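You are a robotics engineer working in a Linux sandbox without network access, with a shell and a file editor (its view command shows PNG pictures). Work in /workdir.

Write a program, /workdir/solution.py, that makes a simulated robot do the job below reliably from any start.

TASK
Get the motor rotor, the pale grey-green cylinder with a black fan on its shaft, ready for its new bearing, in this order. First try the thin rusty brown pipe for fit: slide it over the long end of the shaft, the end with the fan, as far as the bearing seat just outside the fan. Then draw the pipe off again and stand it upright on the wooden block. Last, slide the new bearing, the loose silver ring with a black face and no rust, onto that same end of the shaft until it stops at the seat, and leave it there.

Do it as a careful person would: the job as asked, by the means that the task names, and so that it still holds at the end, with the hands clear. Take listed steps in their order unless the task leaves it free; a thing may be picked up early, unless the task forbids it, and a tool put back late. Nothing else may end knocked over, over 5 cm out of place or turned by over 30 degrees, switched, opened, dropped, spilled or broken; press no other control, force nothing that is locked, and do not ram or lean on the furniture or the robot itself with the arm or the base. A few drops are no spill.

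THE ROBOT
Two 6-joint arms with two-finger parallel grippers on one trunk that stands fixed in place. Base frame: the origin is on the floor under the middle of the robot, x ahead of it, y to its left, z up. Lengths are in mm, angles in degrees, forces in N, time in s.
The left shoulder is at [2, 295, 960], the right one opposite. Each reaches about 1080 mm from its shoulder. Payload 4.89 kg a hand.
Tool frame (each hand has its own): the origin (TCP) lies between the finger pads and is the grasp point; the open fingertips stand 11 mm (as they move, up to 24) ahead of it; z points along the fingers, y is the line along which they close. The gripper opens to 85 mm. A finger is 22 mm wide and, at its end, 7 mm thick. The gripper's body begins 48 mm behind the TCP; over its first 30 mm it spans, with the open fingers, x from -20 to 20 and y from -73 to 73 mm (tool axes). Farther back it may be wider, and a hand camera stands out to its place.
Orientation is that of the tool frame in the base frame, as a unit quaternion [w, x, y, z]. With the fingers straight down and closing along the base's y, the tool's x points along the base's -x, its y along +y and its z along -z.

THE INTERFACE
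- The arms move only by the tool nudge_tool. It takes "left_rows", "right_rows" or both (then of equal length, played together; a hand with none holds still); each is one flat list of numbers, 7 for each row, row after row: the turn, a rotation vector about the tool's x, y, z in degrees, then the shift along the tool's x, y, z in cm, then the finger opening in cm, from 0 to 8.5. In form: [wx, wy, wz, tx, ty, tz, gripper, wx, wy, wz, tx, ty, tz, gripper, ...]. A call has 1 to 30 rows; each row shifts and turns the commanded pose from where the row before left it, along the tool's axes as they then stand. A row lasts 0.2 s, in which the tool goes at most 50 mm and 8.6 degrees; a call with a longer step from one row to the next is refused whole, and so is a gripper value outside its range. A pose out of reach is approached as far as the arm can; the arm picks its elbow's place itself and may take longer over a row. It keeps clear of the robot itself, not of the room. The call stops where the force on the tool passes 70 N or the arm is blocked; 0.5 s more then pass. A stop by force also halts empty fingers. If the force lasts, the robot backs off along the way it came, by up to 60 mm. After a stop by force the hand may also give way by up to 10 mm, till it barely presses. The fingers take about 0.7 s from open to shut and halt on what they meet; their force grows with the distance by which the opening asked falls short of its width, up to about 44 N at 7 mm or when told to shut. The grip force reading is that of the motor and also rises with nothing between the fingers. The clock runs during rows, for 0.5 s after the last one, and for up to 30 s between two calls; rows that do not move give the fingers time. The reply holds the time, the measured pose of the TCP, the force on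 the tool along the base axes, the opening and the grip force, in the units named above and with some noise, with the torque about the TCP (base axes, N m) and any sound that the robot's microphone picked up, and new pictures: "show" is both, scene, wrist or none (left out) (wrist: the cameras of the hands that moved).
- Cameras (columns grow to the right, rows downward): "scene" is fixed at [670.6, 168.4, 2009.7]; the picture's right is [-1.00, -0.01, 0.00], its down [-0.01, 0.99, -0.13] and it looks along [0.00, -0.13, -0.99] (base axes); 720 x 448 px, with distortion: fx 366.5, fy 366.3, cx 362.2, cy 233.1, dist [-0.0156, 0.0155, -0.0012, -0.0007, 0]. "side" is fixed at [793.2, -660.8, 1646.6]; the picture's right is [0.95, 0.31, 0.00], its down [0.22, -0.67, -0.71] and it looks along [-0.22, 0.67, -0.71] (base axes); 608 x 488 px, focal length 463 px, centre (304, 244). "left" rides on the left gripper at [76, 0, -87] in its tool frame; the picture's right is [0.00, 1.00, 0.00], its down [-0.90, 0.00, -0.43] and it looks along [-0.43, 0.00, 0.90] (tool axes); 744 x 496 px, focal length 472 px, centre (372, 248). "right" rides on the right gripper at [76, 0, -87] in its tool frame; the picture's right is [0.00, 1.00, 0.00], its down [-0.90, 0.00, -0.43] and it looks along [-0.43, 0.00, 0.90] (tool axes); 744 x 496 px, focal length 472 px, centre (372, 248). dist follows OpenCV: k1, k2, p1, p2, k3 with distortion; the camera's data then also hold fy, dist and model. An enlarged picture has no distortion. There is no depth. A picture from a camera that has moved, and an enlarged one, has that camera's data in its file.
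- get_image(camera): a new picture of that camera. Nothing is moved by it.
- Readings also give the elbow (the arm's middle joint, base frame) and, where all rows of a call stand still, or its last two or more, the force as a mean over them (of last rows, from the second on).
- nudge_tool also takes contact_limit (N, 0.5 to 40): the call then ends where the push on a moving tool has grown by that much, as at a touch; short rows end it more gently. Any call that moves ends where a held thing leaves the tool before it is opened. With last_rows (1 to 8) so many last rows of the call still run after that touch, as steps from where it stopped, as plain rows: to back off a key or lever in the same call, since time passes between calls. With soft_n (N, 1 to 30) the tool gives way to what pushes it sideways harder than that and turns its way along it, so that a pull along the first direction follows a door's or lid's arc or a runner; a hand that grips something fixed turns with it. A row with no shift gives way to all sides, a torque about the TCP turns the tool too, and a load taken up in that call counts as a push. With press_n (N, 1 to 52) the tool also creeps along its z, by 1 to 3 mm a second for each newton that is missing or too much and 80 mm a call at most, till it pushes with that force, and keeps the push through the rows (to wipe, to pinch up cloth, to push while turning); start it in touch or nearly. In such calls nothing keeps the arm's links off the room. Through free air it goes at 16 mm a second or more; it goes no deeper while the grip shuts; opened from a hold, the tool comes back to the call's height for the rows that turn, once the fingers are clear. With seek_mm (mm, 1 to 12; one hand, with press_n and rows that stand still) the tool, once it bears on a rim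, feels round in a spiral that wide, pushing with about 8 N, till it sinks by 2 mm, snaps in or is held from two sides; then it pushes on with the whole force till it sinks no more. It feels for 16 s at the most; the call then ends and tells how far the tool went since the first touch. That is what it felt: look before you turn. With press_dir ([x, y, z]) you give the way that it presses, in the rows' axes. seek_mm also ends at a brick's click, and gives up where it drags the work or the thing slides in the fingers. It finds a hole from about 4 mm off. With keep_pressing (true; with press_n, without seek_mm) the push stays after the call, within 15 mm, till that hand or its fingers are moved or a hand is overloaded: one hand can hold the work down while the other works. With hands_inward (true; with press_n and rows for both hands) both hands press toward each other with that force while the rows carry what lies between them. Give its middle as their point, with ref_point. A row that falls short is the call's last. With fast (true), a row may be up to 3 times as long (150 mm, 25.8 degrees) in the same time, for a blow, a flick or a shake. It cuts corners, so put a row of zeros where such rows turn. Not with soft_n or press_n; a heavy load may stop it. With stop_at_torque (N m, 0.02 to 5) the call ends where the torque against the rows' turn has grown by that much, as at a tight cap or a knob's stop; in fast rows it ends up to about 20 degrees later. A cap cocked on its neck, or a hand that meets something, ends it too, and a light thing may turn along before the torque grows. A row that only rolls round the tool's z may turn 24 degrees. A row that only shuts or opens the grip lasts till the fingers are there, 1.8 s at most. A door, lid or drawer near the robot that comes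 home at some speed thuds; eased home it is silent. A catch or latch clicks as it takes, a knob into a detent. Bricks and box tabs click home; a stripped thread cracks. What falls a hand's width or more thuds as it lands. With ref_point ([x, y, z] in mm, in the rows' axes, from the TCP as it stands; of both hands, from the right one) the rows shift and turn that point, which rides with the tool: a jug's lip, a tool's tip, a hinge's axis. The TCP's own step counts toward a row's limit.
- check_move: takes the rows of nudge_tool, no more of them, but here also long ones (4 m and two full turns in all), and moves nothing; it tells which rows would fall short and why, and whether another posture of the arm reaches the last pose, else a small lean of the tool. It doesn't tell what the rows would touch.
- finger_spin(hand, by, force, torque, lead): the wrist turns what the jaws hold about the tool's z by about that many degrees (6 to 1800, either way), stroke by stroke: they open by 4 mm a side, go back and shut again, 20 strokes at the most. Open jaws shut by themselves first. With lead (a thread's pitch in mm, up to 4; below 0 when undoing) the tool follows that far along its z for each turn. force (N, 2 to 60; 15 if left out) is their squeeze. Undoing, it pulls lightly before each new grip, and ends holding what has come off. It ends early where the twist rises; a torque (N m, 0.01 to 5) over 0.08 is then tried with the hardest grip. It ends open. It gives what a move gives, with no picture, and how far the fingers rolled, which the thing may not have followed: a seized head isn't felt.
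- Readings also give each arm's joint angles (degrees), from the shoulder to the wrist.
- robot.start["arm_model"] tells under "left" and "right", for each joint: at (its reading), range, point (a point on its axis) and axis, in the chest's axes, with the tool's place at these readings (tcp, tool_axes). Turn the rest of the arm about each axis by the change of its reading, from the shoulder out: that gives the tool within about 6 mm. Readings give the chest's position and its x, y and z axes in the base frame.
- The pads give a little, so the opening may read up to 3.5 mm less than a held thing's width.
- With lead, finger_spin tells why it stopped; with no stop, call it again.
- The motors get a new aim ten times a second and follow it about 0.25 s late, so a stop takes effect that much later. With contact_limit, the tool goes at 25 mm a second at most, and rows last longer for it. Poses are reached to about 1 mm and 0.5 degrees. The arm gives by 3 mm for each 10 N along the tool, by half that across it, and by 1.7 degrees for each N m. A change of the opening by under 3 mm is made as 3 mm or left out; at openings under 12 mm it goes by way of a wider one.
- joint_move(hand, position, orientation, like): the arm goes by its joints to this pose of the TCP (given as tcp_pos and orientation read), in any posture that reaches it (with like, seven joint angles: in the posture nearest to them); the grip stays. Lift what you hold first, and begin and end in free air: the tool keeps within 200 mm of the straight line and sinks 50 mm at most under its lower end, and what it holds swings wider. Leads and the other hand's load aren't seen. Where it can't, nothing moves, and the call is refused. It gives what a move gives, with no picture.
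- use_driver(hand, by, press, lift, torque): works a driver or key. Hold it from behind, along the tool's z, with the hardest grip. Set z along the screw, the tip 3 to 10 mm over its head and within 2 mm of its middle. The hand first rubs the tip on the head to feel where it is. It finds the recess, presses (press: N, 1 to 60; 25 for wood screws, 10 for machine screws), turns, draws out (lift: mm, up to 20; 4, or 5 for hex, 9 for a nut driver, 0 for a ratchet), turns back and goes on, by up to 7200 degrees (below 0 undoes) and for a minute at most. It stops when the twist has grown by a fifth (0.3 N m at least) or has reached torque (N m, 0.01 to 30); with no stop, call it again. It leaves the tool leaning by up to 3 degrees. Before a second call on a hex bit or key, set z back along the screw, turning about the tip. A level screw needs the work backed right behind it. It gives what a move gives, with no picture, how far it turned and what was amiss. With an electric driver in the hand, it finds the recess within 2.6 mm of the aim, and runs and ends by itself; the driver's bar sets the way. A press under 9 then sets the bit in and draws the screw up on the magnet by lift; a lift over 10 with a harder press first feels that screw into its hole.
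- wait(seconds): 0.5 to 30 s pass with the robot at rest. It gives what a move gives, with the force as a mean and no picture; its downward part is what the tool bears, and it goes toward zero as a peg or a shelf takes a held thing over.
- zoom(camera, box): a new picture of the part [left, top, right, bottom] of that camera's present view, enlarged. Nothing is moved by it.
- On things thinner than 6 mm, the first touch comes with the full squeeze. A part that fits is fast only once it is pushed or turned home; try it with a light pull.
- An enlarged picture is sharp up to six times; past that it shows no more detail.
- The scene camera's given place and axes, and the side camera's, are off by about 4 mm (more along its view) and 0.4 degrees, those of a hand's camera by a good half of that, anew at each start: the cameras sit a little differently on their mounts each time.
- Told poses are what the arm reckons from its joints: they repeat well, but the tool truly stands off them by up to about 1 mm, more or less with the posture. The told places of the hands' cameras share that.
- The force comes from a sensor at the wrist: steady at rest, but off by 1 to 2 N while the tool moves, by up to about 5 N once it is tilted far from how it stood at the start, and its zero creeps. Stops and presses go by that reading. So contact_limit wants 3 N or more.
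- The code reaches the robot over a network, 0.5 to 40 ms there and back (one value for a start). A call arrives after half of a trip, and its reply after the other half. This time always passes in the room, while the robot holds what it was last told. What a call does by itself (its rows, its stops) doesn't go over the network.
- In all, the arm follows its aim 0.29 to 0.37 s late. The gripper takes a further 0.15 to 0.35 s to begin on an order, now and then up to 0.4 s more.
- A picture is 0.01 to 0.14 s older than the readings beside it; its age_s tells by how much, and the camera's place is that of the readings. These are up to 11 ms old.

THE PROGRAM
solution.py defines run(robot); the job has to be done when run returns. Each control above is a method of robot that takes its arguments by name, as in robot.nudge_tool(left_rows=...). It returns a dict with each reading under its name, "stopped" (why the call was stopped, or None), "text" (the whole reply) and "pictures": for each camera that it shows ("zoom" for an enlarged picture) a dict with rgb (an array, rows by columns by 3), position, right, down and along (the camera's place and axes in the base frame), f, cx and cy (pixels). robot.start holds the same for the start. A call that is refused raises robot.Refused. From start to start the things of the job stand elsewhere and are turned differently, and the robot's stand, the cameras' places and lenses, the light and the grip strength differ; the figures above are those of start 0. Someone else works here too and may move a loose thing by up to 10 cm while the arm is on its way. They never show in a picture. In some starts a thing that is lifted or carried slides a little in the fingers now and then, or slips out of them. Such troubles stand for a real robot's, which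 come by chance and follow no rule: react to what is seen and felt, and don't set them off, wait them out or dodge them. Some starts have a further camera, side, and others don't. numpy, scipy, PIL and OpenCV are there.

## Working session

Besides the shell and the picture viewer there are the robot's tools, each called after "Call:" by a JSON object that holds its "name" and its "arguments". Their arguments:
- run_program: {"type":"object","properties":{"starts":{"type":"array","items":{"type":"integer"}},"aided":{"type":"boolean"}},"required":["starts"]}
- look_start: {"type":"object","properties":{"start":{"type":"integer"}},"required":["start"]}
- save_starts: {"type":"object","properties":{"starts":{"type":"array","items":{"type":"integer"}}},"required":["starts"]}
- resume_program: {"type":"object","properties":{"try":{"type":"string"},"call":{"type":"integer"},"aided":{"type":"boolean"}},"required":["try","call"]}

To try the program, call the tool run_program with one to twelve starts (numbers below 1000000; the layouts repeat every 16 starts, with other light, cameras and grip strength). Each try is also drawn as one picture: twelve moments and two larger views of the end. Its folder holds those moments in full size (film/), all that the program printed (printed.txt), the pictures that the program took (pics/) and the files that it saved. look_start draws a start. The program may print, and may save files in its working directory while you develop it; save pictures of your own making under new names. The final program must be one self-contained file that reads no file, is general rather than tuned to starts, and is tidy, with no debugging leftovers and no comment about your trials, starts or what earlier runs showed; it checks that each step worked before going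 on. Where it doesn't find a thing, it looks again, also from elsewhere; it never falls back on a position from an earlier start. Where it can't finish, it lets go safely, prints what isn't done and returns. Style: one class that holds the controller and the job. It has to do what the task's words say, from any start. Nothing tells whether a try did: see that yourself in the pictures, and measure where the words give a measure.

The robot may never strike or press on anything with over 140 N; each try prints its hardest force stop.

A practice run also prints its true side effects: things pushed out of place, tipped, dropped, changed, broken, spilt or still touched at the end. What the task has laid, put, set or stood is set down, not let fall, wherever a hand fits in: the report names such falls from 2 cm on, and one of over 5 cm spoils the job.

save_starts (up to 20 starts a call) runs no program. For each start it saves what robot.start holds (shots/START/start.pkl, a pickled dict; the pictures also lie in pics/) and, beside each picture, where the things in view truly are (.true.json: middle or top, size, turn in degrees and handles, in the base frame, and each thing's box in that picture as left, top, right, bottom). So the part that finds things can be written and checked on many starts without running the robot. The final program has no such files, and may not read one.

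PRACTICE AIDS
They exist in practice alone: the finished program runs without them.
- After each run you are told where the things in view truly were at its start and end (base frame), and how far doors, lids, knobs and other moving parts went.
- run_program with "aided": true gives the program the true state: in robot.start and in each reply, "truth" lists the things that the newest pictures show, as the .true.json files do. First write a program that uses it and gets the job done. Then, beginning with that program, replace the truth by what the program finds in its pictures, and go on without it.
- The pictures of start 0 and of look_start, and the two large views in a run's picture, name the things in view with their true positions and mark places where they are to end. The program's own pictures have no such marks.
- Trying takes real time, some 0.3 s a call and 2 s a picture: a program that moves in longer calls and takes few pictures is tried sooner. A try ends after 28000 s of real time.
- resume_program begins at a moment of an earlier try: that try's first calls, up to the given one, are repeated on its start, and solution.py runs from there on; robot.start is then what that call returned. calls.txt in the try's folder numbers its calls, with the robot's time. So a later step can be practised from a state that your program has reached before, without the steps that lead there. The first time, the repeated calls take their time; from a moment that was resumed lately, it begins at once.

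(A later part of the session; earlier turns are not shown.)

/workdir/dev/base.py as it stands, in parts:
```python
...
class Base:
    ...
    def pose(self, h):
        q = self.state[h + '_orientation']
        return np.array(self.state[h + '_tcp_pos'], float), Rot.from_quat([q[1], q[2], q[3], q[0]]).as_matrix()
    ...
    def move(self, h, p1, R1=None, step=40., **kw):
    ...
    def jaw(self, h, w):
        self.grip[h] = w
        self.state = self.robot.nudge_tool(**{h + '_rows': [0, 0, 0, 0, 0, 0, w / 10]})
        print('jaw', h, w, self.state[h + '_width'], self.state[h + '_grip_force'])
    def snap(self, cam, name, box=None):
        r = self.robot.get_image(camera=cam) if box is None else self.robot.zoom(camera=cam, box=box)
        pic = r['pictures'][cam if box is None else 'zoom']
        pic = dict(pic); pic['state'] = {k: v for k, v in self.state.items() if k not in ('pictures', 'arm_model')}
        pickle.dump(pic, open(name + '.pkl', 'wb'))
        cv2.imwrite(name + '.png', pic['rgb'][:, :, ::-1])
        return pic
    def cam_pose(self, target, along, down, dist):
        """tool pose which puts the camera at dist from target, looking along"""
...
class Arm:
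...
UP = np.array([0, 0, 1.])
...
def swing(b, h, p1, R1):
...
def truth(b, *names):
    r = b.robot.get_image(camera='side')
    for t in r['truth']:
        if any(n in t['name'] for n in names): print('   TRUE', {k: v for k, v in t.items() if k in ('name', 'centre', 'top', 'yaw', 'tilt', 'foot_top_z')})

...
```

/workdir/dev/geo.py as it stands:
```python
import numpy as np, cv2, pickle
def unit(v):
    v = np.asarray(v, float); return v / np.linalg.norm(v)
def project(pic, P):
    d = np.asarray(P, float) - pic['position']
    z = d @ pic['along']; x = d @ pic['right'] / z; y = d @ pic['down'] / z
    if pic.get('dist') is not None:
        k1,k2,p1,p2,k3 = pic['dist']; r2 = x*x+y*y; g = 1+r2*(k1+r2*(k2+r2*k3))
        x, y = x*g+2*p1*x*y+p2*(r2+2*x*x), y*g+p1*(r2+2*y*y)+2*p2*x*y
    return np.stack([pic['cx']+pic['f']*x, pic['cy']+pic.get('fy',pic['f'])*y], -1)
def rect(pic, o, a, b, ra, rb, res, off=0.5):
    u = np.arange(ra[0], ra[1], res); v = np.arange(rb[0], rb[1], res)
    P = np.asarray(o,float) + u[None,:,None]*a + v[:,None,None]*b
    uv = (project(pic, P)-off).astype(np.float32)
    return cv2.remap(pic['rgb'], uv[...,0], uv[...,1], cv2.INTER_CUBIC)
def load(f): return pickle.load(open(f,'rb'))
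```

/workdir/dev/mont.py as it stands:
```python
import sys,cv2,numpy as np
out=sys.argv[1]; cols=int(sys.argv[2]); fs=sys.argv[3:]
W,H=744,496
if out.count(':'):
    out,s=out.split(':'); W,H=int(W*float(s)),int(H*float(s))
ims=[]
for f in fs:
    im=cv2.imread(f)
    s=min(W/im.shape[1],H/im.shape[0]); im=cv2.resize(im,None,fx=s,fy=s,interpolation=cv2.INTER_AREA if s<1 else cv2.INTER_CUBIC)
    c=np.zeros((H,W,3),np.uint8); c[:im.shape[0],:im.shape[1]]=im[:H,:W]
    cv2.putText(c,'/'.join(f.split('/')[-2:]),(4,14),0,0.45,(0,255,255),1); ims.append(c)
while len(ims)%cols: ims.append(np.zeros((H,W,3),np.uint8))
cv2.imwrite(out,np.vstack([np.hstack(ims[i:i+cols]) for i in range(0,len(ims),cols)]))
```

Call:
{"name": "resume_program", "arguments": {"try": "runs/003_start0", "call": 88, "aided": true}}

```text
start 0: the program ran to its end; ended at 181 s after 41 calls; force stops 0; side effects: none; picture: runs/004_start0/film.png
truly, at the start (base frame, mm): steel drift pipe middle [696.0, -67.0, 873.0], turned 0.0 degrees; front bearing seat top [840.0, -185.0, 922.0], turned -90.0 degrees; hardwood block top [740.0, -300.0, 898.0], turned -90.0 degrees; new bearing middle [799.0, 443.0, 866.0], turned -59.0 degrees
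truly, at the end (base frame, mm): steel drift pipe middle [731.0, -301.0, 965.0], turned -36.0 degrees; front bearing seat top [840.0, -185.0, 922.0], turned -90.0 degrees; hardwood block top [740.0, -300.0, 898.0], turned -90.0 degrees; new bearing middle [847.0, -304.0, 866.0], turned -103.0 degrees; new bearing inner race middle [847.0, -304.0, 866.0], turned to -0.1 degrees (shut 0.0, open 360.0); hardwood block middle [740.0, -300.0, 879.0], turned -90.0 degrees; motor rotor middle [840.0, -94.0, 907.0], turned -90.0 degrees; pump seal plate middle [1028.0, -145.0, 894.0], turned -105.0 degrees; front puller jaw middle [1117.0, -194.0, 873.0], turned to -0.3 degrees (shut -6.0, open 28.0); puller screw middle [1143.0, -292.0, 897.0], turned to -0.0 degrees (shut -14400.0, open 480.0); bearing puller middle [1143.0, -246.0, 903.0], turned -90.0 degrees; pressure switch middle [1136.0, -316.0, 873.0], turned -92.0 degrees; earth lug middle [1062.0, -73.0, 866.0], turned -75.0 degrees; upper puller jaw middle [1143.0, -192.0, 936.0], turned to 21.0 degrees (shut -6.0, open 28.0); puller spindle middle [1143.0, -180.0, 886.0], slid to 0.0 (shut -60.0, open 2.0); long brass screw middle [1053.0, -36.0, 863.0], turned -166.0 degrees
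truly, parts that move: front puller jaw turns from -6 (shut) to 28 (open) degrees: -0.3 at the start, -0.3 to -0.3 on the way, -0.3 at the end; puller screw turns from -14400 (shut) to 480 (open) degrees: -0 at the start, -0 to -0 on the way, -0 at the end; upper puller jaw turns from -6 (shut) to 28 (open) degrees: 21 at the start, 21 to 21 on the way, 21 at the end; puller spindle slides from -60 (shut) to 2 (open) mm: 0 at the start, 0 to 0 on the way, 0 at the end; rear puller jaw turns from -6 (shut) to 28 (open) degrees: -0 at the start, -0 to -0 on the way, -0 at the end; new bearing inner race turns from 0 (shut) to 360 (open) degrees: 0 at the start, -0.1 to 0 on the way, -0.1 at the end; shaft seal box lid turns from 0 (shut) to 150 (open) degrees: -0 at the start, -0 to -0 on the way, -0 at the end; repair kit box lid turns from 0 (shut) to 150 (open) degrees: -0 at the start, -0 to -0 on the way, -0 at the end
659, -0.659, -0.256] [0.2, -0.2, -1.0] [0.03, -0.04, 0.04] 
[-0.5  0.   0. ] 142.7 [839.8, -280.6, 942.5] [-0.256, 0.659, -0.659, -0.256] [0.3, -0.2, -0.5] [-0.03, -0.02, 0.06] 
[-0.5  0.   0. ] 143.5 [839.9, -280.6, 942.3] [-0.256, 0.659, -0.659, -0.256] [0.6, -0.1, -0.5] [-0.03, -0.01, 0.09] 
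[ 0  0 20] 144.6 [839.6, -280.5, 962.5] [0.257, -0.658, 0.66, 0.256] [0.8, 0.4, -1.4] [0.0, 0.01, 0.08] 
wait 146.1 [839.7, -280.6, 962.6] [-0.256, 0.659, -0.659, -0.256] [0.5, 0.3, -1.5] [0.03, -0.01, 0.07] 
[  0   0 -20] 147.1 [838.8, -280.4, 942.8] [0.257, -0.659, 0.659, 0.256] [0.2, 0.0, -0.6] [-0.03, -0.04, 0.04] 
wait 148.6 [838.8, -280.4, 942.7] [-0.256, 0.659, -0.659, -0.256] [0.4, 0.2, -0.8] [-0.05, -0.03, 0.06] 
[ 0  0 20] 149.7 [838.5, -280.6, 962.7] [0.257, -0.658, 0.66, 0.256] [0.3, 0.4, -1.0] [-0.03, -0.04, 0.03] 
wait 151.2 [838.7, -280.6, 962.7] [-0.256, 0.659, -0.659, -0.256] [0.4, 0.3, -1.4] [0.02, -0.03, 0.05] 
[  0   0 -20] 152.2 [839.1, -280.7, 942.6] [-0.256, 0.659, -0.659, -0.256] [0.9, 0.2, -0.6] [-0.06, 0.02, 0.12] 
wait 153.7 [839.1, -280.6, 942.4] [-0.256, 0.659, -0.659, -0.256] [0.8, 0.4, -0.3] [-0.11, 0.02, 0.11] 
[ 0  0 40] 154.8 [839.2, -280.3, 982.5] [0.257, -0.658, 0.66, 0.256] [1.0, 0.0, -1.9] [0.09, 0.05, 0.1] 
wait 156.3 [839.3, -280.3, 982.6] [-0.256, 0.659, -0.659, -0.256] [1.1, 0.0, -1.6] [0.06, 0.05, 0.12] 
[  0   0 -40] 157.3 [839.2, -280.3, 942.6] [-0.256, 0.659, -0.659, -0.256] [1.2, 0.1, -0.3] [-0.07, 0.06, 0.15] 
wait 158.8 [839.2, -280.2, 942.7] [-0.256, 0.659, -0.659, -0.256] [1.5, 0.0, -0.2] [-0.07, 0.08, 0.17] 
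[ 0  0 20] 162.1 [839.3, -280.1, 963.0] [-0.256, 0.659, -0.659, -0.256] [0.1, 0.3, -1.8] [0.03, -0.06, 0.02] 
[  0   0 -20] 165.3 [839.7, -281.1, 942.1] [-0.256, 0.659, -0.659, -0.256] [0.5, 0.1, -0.4] [-0.07, -0.02, 0.09] 
[ 0  0 20] 168.6 [839.7, -280.8, 963.2] [-0.256, 0.659, -0.659, -0.256] [0.3, 0.2, -1.5] [0.03, -0.06, 0.04] 
[  0   0 -20] 171.8 [839.5, -280.7, 942.1] [-0.256, 0.659, -0.659, -0.256] [0.0, 0.0, -0.5] [-0.05, -0.08, 0.04] 
[  0 -20   0] 173.3 [839.3, -291.9, 942.6] [0.257, -0.659, 0.659, 0.256] [0.8, 0.7, -0.1] [-0.09, 0.01, 0.09] stopped in row 6 (right hand):
[ 0 20  0] 176.0 [839.6, -271.8, 942.5] [-0.256, 0.659, -0.659, -0.256] [0.6, -0.2, -0.6] [0.06, -0.03, 0.07] 
[  0 -20   0] 178.6 [839.8, -292.2, 942.9] [-0.256, 0.659, -0.659, -0.256] [0.3, 0.7, -0.2] [-0.07, -0.02, 0.06] 
[ 0 20  0] 181.3 [839.6, -271.6, 942.6] [-0.256, 0.659, -0.659, -0.256] [0.4, 0.0, -0.6] [0.03, -0.04, 0.06]
```

```bash
cd /workdir/runs/004_start0; sed -E 's/\[-?0.25[0-9], [^]]*\]//' printed.txt | cut -c1-200 | head -24;  grep -i -E "stop|slip|left the" printed.txt | cut -c1-400; python3 ../../dev/mont.py /tmp/m.png:0.5 4 film/0[4-9]* film/1*
```

```text
 124.5 [839.4, -280.9, 942.9]  [0.5, 0.2, -1.3] [0.02, -0.02, 0.07] 
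wait 126.0 [838.8, -280.6, 942.6]  [0.3, 0.3, -1.1] [0.0, -0.03, 0.05] 
wait 127.5 [838.8, -280.6, 942.6]  [0.3, 0.4, -0.9] [-0.04, -0.04, 0.06] 
[0 0 0] 128.4 [838.8, -280.6, 942.6]  [0.2, 0.3, -0.9] [-0.03, -0.04, 0.05] 
[0 0 0] 129.2 [838.8, -280.6, 942.6]  [0.3, 0.3, -1.2] [0.0, -0.03, 0.05] 
[0 0 0] 130.1 [838.8, -280.6, 942.6]  [0.2, 0.4, -1.0] [-0.02, -0.05, 0.04] 
[0.  0.  0.2] 130.9 [839.6, -280.5, 942.3]  [0.4, 0.0, -0.8] [-0.01, -0.01, 0.06] 
[0.  0.  0.2] 131.7 [839.6, -280.6, 942.4]  [0.5, 0.1, -0.9] [-0.02, 0.0, 0.07] 
[0.  0.  0.2] 132.6 [839.6, -280.6, 942.4]  [0.6, -0.1, -1.0] [0.01, 0.0, 0.08] 
[0.  0.  0.2] 133.4 [839.9, -280.8, 943.2]  [0.5, 0.3, -0.8] [-0.04, -0.01, 0.07] 
[0.  0.  0.2] 134.3 [839.9, -280.7, 943.2]  [0.4, 0.2, -0.9] [-0.03, -0.04, 0.05] 
[ 0.   0.  -0.2] 135.1 [839.9, -280.8, 943.2]  [0.4, 0.3, -1.0] [-0.03, -0.03, 0.06] 
[ 0.   0.  -0.2] 135.9 [839.8, -280.7, 943.2]  [0.5, 0.2, -0.9] [-0.02, -0.02, 0.07] 
[ 0.   0.  -0.2] 136.8 [839.8, -280.7, 943.2]  [0.7, 0.1, -0.8] [-0.03, 0.0, 0.09] 
[ 0.   0.  -0.2] 137.6 [839.8, -280.7, 943.2]  [0.5, 0.2, -0.9] [-0.01, -0.02, 0.07] 
[ 0.   0.  -0.2] 138.5 [839.9, -280.9, 941.8]  [0.3, 0.3, -0.4] [-0.08, -0.03, 0.07] 
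[0.5 0.  0. ] 139.3 [839.9, -280.9, 941.9]  [0.2, 0.4, -0.7] [-0.07, -0.04, 0.04] 
[0.5 0.  0. ] 140.2 [839.9, -280.9, 941.9]  [0.3, 0.3, -0.5] [-0.07, -0.03, 0.06] 
[0.5 0.  0. ] 141.0 [840.8, -280.6, 942.8]  [0.2, -0.3, -1.1] [0.05, -0.05, 0.05] 
[-0.5  0.   0. ] 141.8 [840.8, -280.5, 942.6]  [0.2, -0.2, -1.0] [0.03, -0.04, 0.04] 
[-0.5  0.   0. ] 142.7 [839.8, -280.6, 942.5]  [0.3, -0.2, -0.5] [-0.03, -0.02, 0.06] 
[-0.5  0.   0. ] 143.5 [839.9, -280.6, 942.3]  [0.6, -0.1, -0.5] [-0.03, -0.01, 0.09] 
[ 0  0 20] 144.6 [839.6, -280.5, 962.5]  [0.8, 0.4, -1.4] [0.0, 0.01, 0.08] 
wait 146.1 [839.7, -280.6, 962.6]  [0.5, 0.3, -1.5] [0.03, -0.01, 0.07] 
[  0 -20   0] 173.3 [839.3, -291.9, 942.6] [0.257, -0.659, 0.659, 0.256] [0.8, 0.7, -0.1] [-0.09, 0.01, 0.09] stopped in row 6 (right hand):
```

View /tmp/m.png

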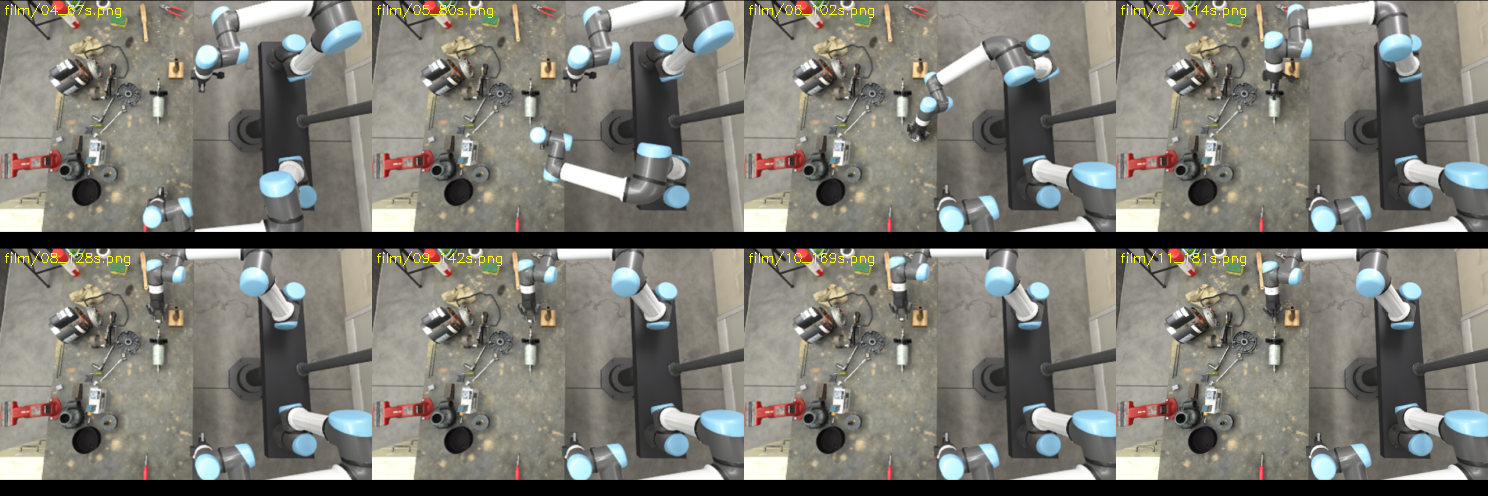

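```bash
cd /workdir; cat dev/base.py > solution.py; cat >> solution.py <<'EOF'

def run(robot):
    b = Base(robot); h = 'right'; b.grip[h] = 0
    t = np.radians(9.4); a = np.array([0, np.cos(t), -np.sin(t)]); seat = np.array([840, -185, 922.]); v = np.cross([1, 0, 0], a)
    p, R = b.pose(h)
    ch = np.array([840, -246, 931.]) - np.array([839.34, -265.65, 939.9])
    def rd(tag=''):
        s = b.state; d = np.array(s[h + '_tcp_pos']) + ch - seat
        print(tag, s['clock'], 'x %.2f v %.2f s %.2f' % (d[0], d @ v, -d @ a - 6), s[h + '_force'], s[h + '_width'], (s['stopped'] or '')[:90])
    def go(d, n=1, hold=0, **kw):
        p, R = b.pose(h)
        b.state = robot.nudge_tool(right_rows=[0, 0, 0, *(float(v) for v in R.T @ np.array(d) / 10 / n), 0] * n + [0.] * 7 * hold, **kw); rd(str(np.round(d, 2)))
    rd()
    go(v * 1.6); go(a * 15, 3); b.snap(h, 'z0', [282, 300, 462, 420])
    go(a * 35, 12, contact_limit=4); truth(b, 'new bearing', 'seat'); b.snap(h, 'z1', [282, 300, 462, 420])
    for d in ([1, 0, 0], [-1, 0, 0], v, -v):
        for i in range(4): go(np.array(d) * 0.6, 1, 3)
        truth(b, 'seat')
        go(-np.array(d) * 2.4, 1, 3)
    go(a * 35, 17, contact_limit=4); truth(b, 'new bearing', 'seat'); b.snap(h, 'z2', [282, 300, 462, 420])
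    for i in range(10): go(a * 1.0, 1, 3)
    truth(b, 'new bearing', 'seat', 'rotor')
    go(-a * 2.0, 1, 3)
    b.jaw(h, 55); p, R = b.pose(h); b.move(h, p - R[:, 2] * 80, R); b.snap(h, 'z3')
    p, R = b.cam_pose([840, -190, 922], [0.9, 0, -0.6], [0, 0, 1], 280)
    b.move(h, b.pose(h)[0] + UP * 100); swing(b, h, p + UP * 80, R); b.snap(h, 'z4'); b.snap(h, 'z5', [252, 60, 492, 220]); truth(b, 'new bearing', 'seat', 'rotor')
EOF
```

```text
(no output)
```

Call:
{"name": "resume_program", "arguments": {"try": "runs/003_start0", "call": 88, "aided": true}}

```text
start 0: the program ran to its end; ended at 193 s after 55 calls; force stops 0; side effects: none; picture: runs/005_start0/film.png
truly, at the start (base frame, mm): steel drift pipe middle [696.0, -67.0, 873.0], turned 0.0 degrees; front bearing seat top [840.0, -185.0, 922.0], turned -90.0 degrees; hardwood block top [740.0, -300.0, 898.0], turned -90.0 degrees; new bearing middle [799.0, 443.0, 866.0], turned -59.0 degrees
truly, at the end (base frame, mm): steel drift pipe middle [731.0, -301.0, 965.0], turned -36.0 degrees; front bearing seat top [840.0, -181.0, 922.0], turned -90.0 degrees; hardwood block top [740.0, -300.0, 898.0], turned -90.0 degrees; new bearing middle [840.0, -187.0, 923.0], turned 173.0 degrees; new bearing inner race middle [840.0, -187.0, 923.0], turned to -2.7 degrees (shut 0.0, open 360.0); hardwood block middle [740.0, -300.0, 879.0], turned -90.0 degrees; motor rotor middle [840.0, -91.0, 907.0], turned -90.0 degrees; pump seal plate middle [1028.0, -145.0, 894.0], turned -105.0 degrees; long nut driver middle [898.0, 587.0, 871.0], turned -90.0 degrees; chrome cap nut middle [1057.0, -58.0, 868.0], turned -80.0 degrees; flange nut middle [1051.0, -46.0, 863.0],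 turned -90.0 degrees; earth lug middle [1062.0, -73.0, 866.0], turned -75.0 degrees
truly, parts that move: new bearing inner race turns from 0 (shut) to 360 (open) degrees: 0 at the start, -3 to 1.5 on the way, -2.7 at the end; front puller jaw turns from -6 (shut) to 28 (open) degrees: -0.3 at the start, -0.3 to -0.3 on the way, -0.3 at the end; puller screw turns from -14400 (shut) to 480 (open) degrees: -0 at the start, -0 to -0 on the way, -0 at the end; upper puller jaw turns from -6 (shut) to 28 (open) degrees: 21 at the start, 21 to 21 on the way, 21 at the end; puller spindle slides from -60 (shut) to 2 (open) mm: 0 at the start, 0 to 0 on the way, 0 at the end
0.26 v 1.18 s 0.33 [0.3, -0.7, -1.2] 39.6 stopped in row 12 (right hand): the force on the tool changed by as much as was asked; the
   TRUE {'name': 'front bearing seat', 'top': [840.0, -185.0, 923.0], 'yaw': -91.0}
   TRUE {'name': 'new bearing', 'centre': [840.0, -191.0, 924.0], 'yaw': 171.0, 'tilt': 79, 'foot_top_z': [895.0, 953.0]}
   TRUE {'name': 'new bearing inner race', 'centre': [840.0, -191.0, 924.0]}
[ 0.    0.99 -0.16] 163.2 x 0.36 v 1.18 s 0.33 [0.4, -2.7, 1.3] 39.6 
[ 0.    0.99 -0.16] 164.6 x 0.56 v 1.20 s 0.23 [0.3, -4.9, 0.9] 39.6 
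[ 0.    0.99 -0.16] 166.0 x 0.16 v 1.20 s 0.23 [0.5, -7.1, 0.8] 39.6 
[ 0.    0.99 -0.16] 167.5 x 0.56 v 1.30 s 0.25 [0.4, -9.1, 0.7] 39.6 
[ 0.    0.99 -0.16] 168.9 x 0.56 v 1.30 s 0.25 [0.3, -9.1, 0.7] 39.6 
[ 0.    0.99 -0.16] 170.3 x 0.36 v 1.35 s -0.05 [0.3, -12.5, 2.3] 39.6 
[ 0.    0.99 -0.16] 171.8 x 0.76 v 1.44 s -0.64 [-0.1, -12.7, 2.4] 39.6 
[ 0.    0.99 -0.16] 173.2 x 0.46 v 1.74 s -3.03 [0.2, -8.7, 3.1] 39.6 
[ 0.    0.99 -0.16] 174.7 x 0.86 v 1.85 s -3.11 [0.2, -10.7, 2.6] 39.6 
[ 0.    0.99 -0.16] 176.1 x 0.76 v 1.87 s -3.21 [0.0, -12.6, 2.6] 39.6 
   TRUE {'name': 'front bearing seat', 'top': [841.0, -181.0, 923.0], 'yaw': -94.0}
   TRUE {'name': 'new bearing', 'centre': [841.0, -187.0, 924.0], 'yaw': 171.0, 'tilt': 79, 'foot_top_z': [895.0, 953.0]}
   TRUE {'name': 'new bearing inner race', 'centre': [841.0, -187.0, 924.0]}
   TRUE {'name': 'motor rotor', 'centre': [840.0, -91.0, 908.0], 'yaw': -94.0, 'tilt': 80, 'foot_top_z': [830.0, 986.0]}
[-0.   -1.97  0.33] 177.6 x 0.46 v 1.77 s -3.22 [0.2, -8.5, 2.9] 39.6 
jaw right 55 54.9 0.1
move right [ 839.8 -261.2  992.1] err [-0.1   4.31 -2.12] [0. 0. 0.] F [0.1, 0.5, -1.0] q [-9.9, 42.5, 0.0, 60.7, 94.3, 48.2, -103.3] None
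move right [ 839.7 -256.9 1090. ] err [-1.1 -0.1  0.6] [0.1  0.1  0.05] F [1.0, 0.3, -0.7] q [-9.9, 40.5, 0.0, 49.3, 80.9, 48.3, -103.2] None
swing right [ 10.  13.  91. 134.  95.   9.]
move right [ 716.9 -190.  1121.5] err [-0.36 -0.1  -0.72] [ 0.08  0.07 -0.14] F [-0.3, -0.2, -0.4] q [10.0, 13.3, 0.0, 90.7, 134.4, 95.1, 8.5] None
   TRUE {'name': 'front bearing seat', 'top': [840.0, -181.0, 922.0], 'yaw': -90.0}
   TRUE {'name': 'new bearing', 'centre': [840.0, -187.0, 923.0], 'yaw': 173.0, 'tilt': 81, 'foot_top_z': [895.0, 952.0]}
   TRUE {'name': 'new bearing inner race', 'centre': [840.0, -187.0, 923.0]}
   TRUE {'name': 'motor rotor', 'centre': [840.0, -91.0, 907.0], 'yaw': -90.0, 'tilt': 81, 'foot_top_z': [830.0, 984.0]}
```

```bash
cd /workdir/runs/005_start0; grep -v "inner race" printed.txt | cut -c1-170; python3 ../../dev/mont.py /tmp/m.png:0.7 3 z0.png z1.png z2.png z3.png z4.png z5.png
```

```text
 124.5 x 0.06 v -0.61 s 71.19 [0.5, 0.2, -1.3] 39.6 
[-0.    0.26  1.58] 125.3 x 0.36 v 0.49 s 71.27 [0.4, 0.3, -1.0] 39.6 
[ 0.   14.8  -2.45] 126.6 x 0.36 v 0.14 s 55.60 [0.5, 0.0, -1.1] 39.6 
[ 0.   34.53 -5.72] 129.7 x 0.36 v 0.60 s 21.01 [0.2, -0.3, -1.1] 39.6 
   TRUE {'name': 'front bearing seat', 'top': [840.0, -185.0, 922.0], 'yaw': -90.0}
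   TRUE {'name': 'new bearing', 'centre': [840.0, -211.0, 926.0], 'yaw': 171.0, 'tilt': 79, 'foot_top_z': [898.0, 955.0]}
[0.6 0.  0. ] 131.2 x 0.36 v 0.50 s 20.99 [0.4, -0.3, -1.0] 39.6 
[0.6 0.  0. ] 132.7 x 1.26 v 0.45 s 20.68 [-0.6, -0.5, -1.0] 39.6 
[0.6 0.  0. ] 134.1 x 1.26 v 0.45 s 20.68 [-0.6, -0.4, -0.9] 39.6 
[0.6 0.  0. ] 135.5 x 1.76 v 0.76 s 20.63 [-2.3, -0.4, -0.4] 39.6 
   TRUE {'name': 'front bearing seat', 'top': [840.0, -185.0, 922.0], 'yaw': -92.0}
[-2.4  0.   0. ] 137.0 x 0.16 v 0.55 s 20.70 [0.5, 0.3, -1.6] 39.6 
[-0.6  0.   0. ] 138.4 x -0.84 v 0.15 s 20.63 [0.5, 0.1, -1.1] 39.6 
[-0.6  0.   0. ] 139.9 x -0.84 v 0.15 s 20.63 [0.6, 0.1, -1.1] 39.6 
[-0.6  0.   0. ] 141.3 x -1.14 v 0.35 s 20.67 [3.3, 0.5, -0.4] 39.6 
[-0.6  0.   0. ] 142.8 x -1.74 v 0.74 s 20.73 [3.2, 0.5, -0.5] 39.6 
   TRUE {'name': 'front bearing seat', 'top': [839.0, -185.0, 922.0], 'yaw': -87.0}
[2.4 0.  0. ] 144.2 x -0.14 v 0.15 s 20.63 [0.4, -0.1, -1.4] 39.6 
[-0.    0.1   0.59] 145.7 x -0.04 v 1.22 s 20.91 [0.7, -0.2, -1.2] 39.6 
[-0.    0.1   0.59] 147.1 x 0.06 v 1.22 s 20.91 [0.6, -0.4, -1.0] 39.6 
[-0.    0.1   0.59] 148.6 x 0.06 v 1.62 s 20.98 [0.5, -0.7, -2.8] 39.6 
[-0.    0.1   0.59] 150.0 x 0.06 v 1.62 s 20.98 [0.6, -1.0, -4.4] 39.6 
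   TRUE {'name': 'front bearing seat', 'top': [840.0, -185.0, 922.0], 'yaw': -90.0}
[ 0.   -0.39 -2.37] 151.4 x 0.26 v 0.53 s 20.80 [0.8, -0.4, -1.0] 39.6 
[ 0.   -0.1  -0.59] 152.9 x 0.26 v 0.53 s 20.80 [0.7, -0.4, -0.8] 39.6 
[ 0.   -0.1  -0.59] 154.3 x -0.14 v 0.07 s 20.52 [0.9, 1.1, 1.2] 39.6 
[ 0.   -0.1  -0.59] 155.8 x -0.04 v -0.01 s 21.01 [0.7, 2.1, 2.8] 39.6 
[ 0.   -0.1  -0.59] 157.2 x -0.04 v -0.01 s 21.01 [0.5, 1.3, 2.8] 39.6 
   TRUE {'name': 'front bearing seat', 'top': [840.0, -185.0, 922.0], 'yaw': -90.0}
[-0.    0.39  2.37] 158.7 x 0.06 v 0.48 s 21.09 [0.2, 0.5, -0.6] 39.6 
[ 0.   34.53 -5.72] 161.6 x 0.26 v 1.18 s 0.33 [0.3, -0.7, -1.2] 39.6 stopped in row 12 (right hand): the force on the tool changed by as much as was asked; the
   TRUE {'name': 'front bearing seat', 'top': [840.0, -185.0, 923.0], 'yaw': -91.0}
   TRUE {'name': 'new bearing', 'centre': [840.0, -191.0, 924.0], 'yaw': 171.0, 'tilt': 79, 'foot_top_z': [895.0, 953.0]}
[ 0.    0.99 -0.16] 163.2 x 0.36 v 1.18 s 0.33 [0.4, -2.7, 1.3] 39.6 
[ 0.    0.99 -0.16] 164.6 x 0.56 v 1.20 s 0.23 [0.3, -4.9, 0.9] 39.6 
[ 0.    0.99 -0.16] 166.0 x 0.16 v 1.20 s 0.23 [0.5, -7.1, 0.8] 39.6 
[ 0.    0.99 -0.16] 167.5 x 0.56 v 1.30 s 0.25 [0.4, -9.1, 0.7] 39.6 
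[ 0.    0.99 -0.16] 168.9 x 0.56 v 1.30 s 0.25 [0.3, -9.1, 0.7] 39.6 
[ 0.    0.99 -0.16] 170.3 x 0.36 v 1.35 s -0.05 [0.3, -12.5, 2.3] 39.6 
[ 0.    0.99 -0.16] 171.8 x 0.76 v 1.44 s -0.64 [-0.1, -12.7, 2.4] 39.6 
[ 0.    0.99 -0.16] 173.2 x 0.46 v 1.74 s -3.03 [0.2, -8.7, 3.1] 39.6 
[ 0.    0.99 -0.16] 174.7 x 0.86 v 1.85 s -3.11 [0.2, -10.7, 2.6] 39.6 
[ 0.    0.99 -0.16] 176.1 x 0.76 v 1.87 s -3.21 [0.0, -12.6, 2.6] 39.6 
   TRUE {'name': 'front bearing seat', 'top': [841.0, -181.0, 923.0], 'yaw': -94.0}
   TRUE {'name': 'new bearing', 'centre': [841.0, -187.0, 924.0], 'yaw': 171.0, 'tilt': 79, 'foot_top_z': [895.0, 953.0]}
   TRUE {'name': 'motor rotor', 'centre': [840.0, -91.0, 908.0], 'yaw': -94.0, 'tilt': 80, 'foot_top_z': [830.0, 986.0]}
[-0.   -1.97  0.33] 177.6 x 0.46 v 1.77 s -3.22 [0.2, -8.5, 2.9] 39.6 
jaw right 55 54.9 0.1
move right [ 839.8 -261.2  992.1] err [-0.1   4.31 -2.12] [0. 0. 0.] F [0.1, 0.5, -1.0] q [-9.9, 42.5, 0.0, 60.7, 94.3, 48.2, -103.3] None
move right [ 839.7 -256.9 1090. ] err [-1.1 -0.1  0.6] [0.1  0.1  0.05] F [1.0, 0.3, -0.7] q [-9.9, 40.5, 0.0, 49.3, 80.9, 48.3, -103.2] None
swing right [ 10.  13.  91. 134.  95.   9.]
move right [ 716.9 -190.  1121.5] err [-0.36 -0.1  -0.72] [ 0.08  0.07 -0.14] F [-0.3, -0.2, -0.4] q [10.0, 13.3, 0.0, 90.7, 134.4, 95.1, 8.5] None
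   TRUE {'name': 'front bearing seat', 'top': [840.0, -181.0, 922.0], 'yaw': -90.0}
   TRUE {'name': 'new bearing', 'centre': [840.0, -187.0, 923.0], 'yaw': 173.0, 'tilt': 81, 'foot_top_z': [895.0, 952.0]}
   TRUE {'name': 'motor rotor', 'centre': [840.0, -91.0, 907.0], 'yaw': -90.0, 'tilt': 81, 'foot_top_z': [830.0, 984.0]}
```

View /tmp/m.png

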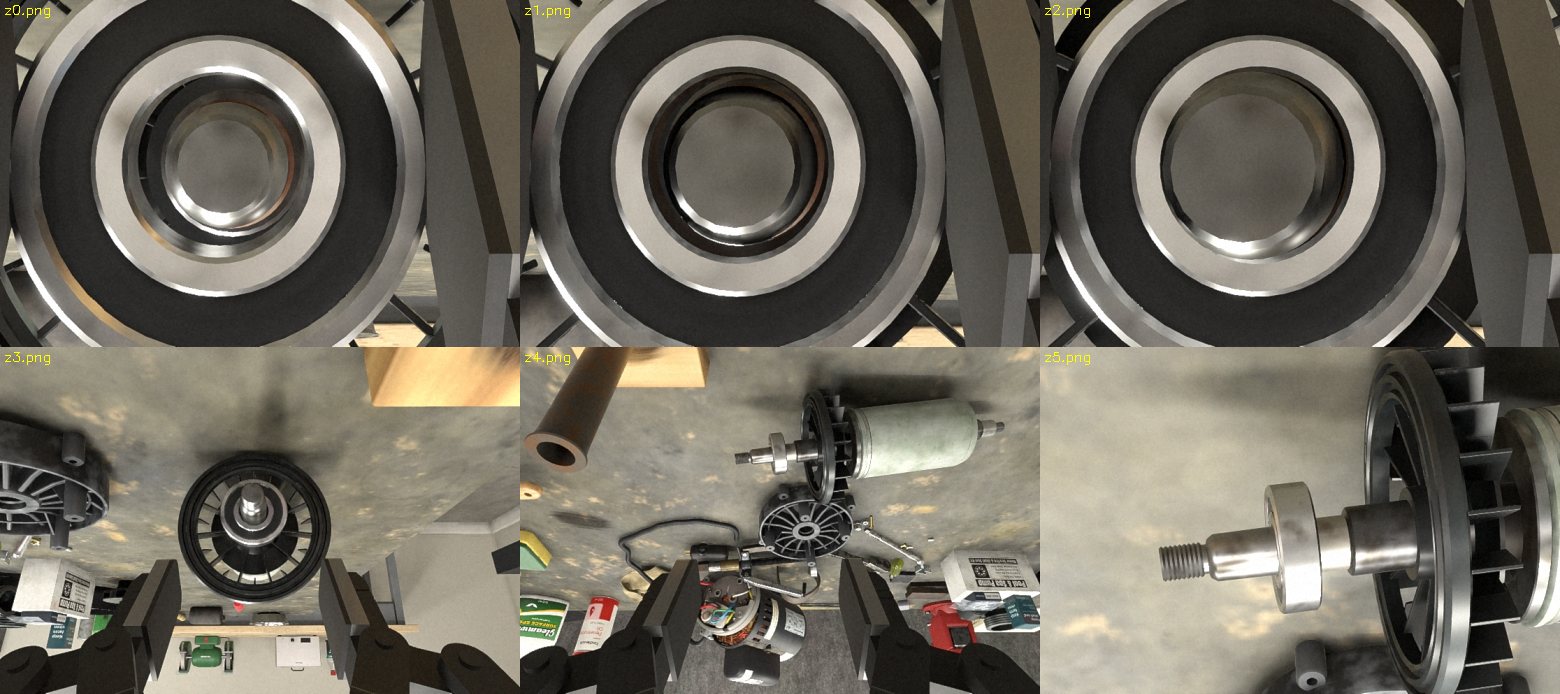

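```bash
cd /workdir; cat > /tmp/t.py <<'EOF'
import sys; sys.path.insert(0,'/workdir/dev')
from geo import *
from base import *
s0=load('/workdir/shots/0/start.pkl'); arm=Arm(s0,'right')
def pose(st,h='right'):
    q=st[h+'_orientation']; return np.array(st[h+'_tcp_pos']),Rot.from_quat([*q[1:],q[0]]).as_matrix()
ims=[]
for f in ['003_start0/r2s','003_start0/p2s','002_start0/b_side']:
    pic=load(f'/workdir/runs/{f}.pkl'); p,R=pose(pic['state']); im=pic['rgb'][:,:,::-1].copy()
    k=1
    if 'b_side' in f: im=cv2.resize(im[120:364,130:434],None,fx=2,fy=2,interpolation=cv2.INTER_CUBIC)
    for P,c in [([0,0,0],(0,0,255)),([76,0,-87],(0,255,0)),([90,0,-110],(0,255,255)),([0,0,-48],(255,0,0)),([0,0,-142],(255,0,0)),([0,0,-242],(255,0,0)),([-50,0,-87],(255,0,255)),([0,60,-60],(255,255,0))]:
        uv=project(pic,p+R@np.array(P,float))
        if 'b_side' in f: uv=(uv-[130,120])*2
        cv2.circle(im,tuple(uv.astype(int)),4,c,-1)
    ims.append(im[:488,:608])
row=[]
for i,h in [(0,'right'),(5,'left'),(10,'right')]:
    s=load(f'/workdir/shots/{i}/start.pkl'); pic=s['pictures'][h]; p,R=pose(s,h)
    im=cv2.resize(np.clip(pic['rgb'][300:496,0:243,::-1]*1.6,0,255).astype(np.uint8),None,fx=2.5,fy=2.5,interpolation=cv2.INTER_CUBIC)
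    for x in (-11,11):
        for y in (-42.5,-49.5):
            for z in (11,-26.5):
                uv=(project(pic,p+R@np.array([x,y,z]))-[0,300])*2.5; cv2.circle(im,tuple(uv.astype(int)),3,(0,0,255),-1)
    row.append(im[:488,:608])
cv2.imwrite('/tmp/m.png',cv2.resize(np.vstack([np.hstack(ims),np.hstack(row)]),None,fx=.85,fy=.85,interpolation=cv2.INTER_AREA))
EOF
python3 /tmp/t.py
```

```text
(no output)
```

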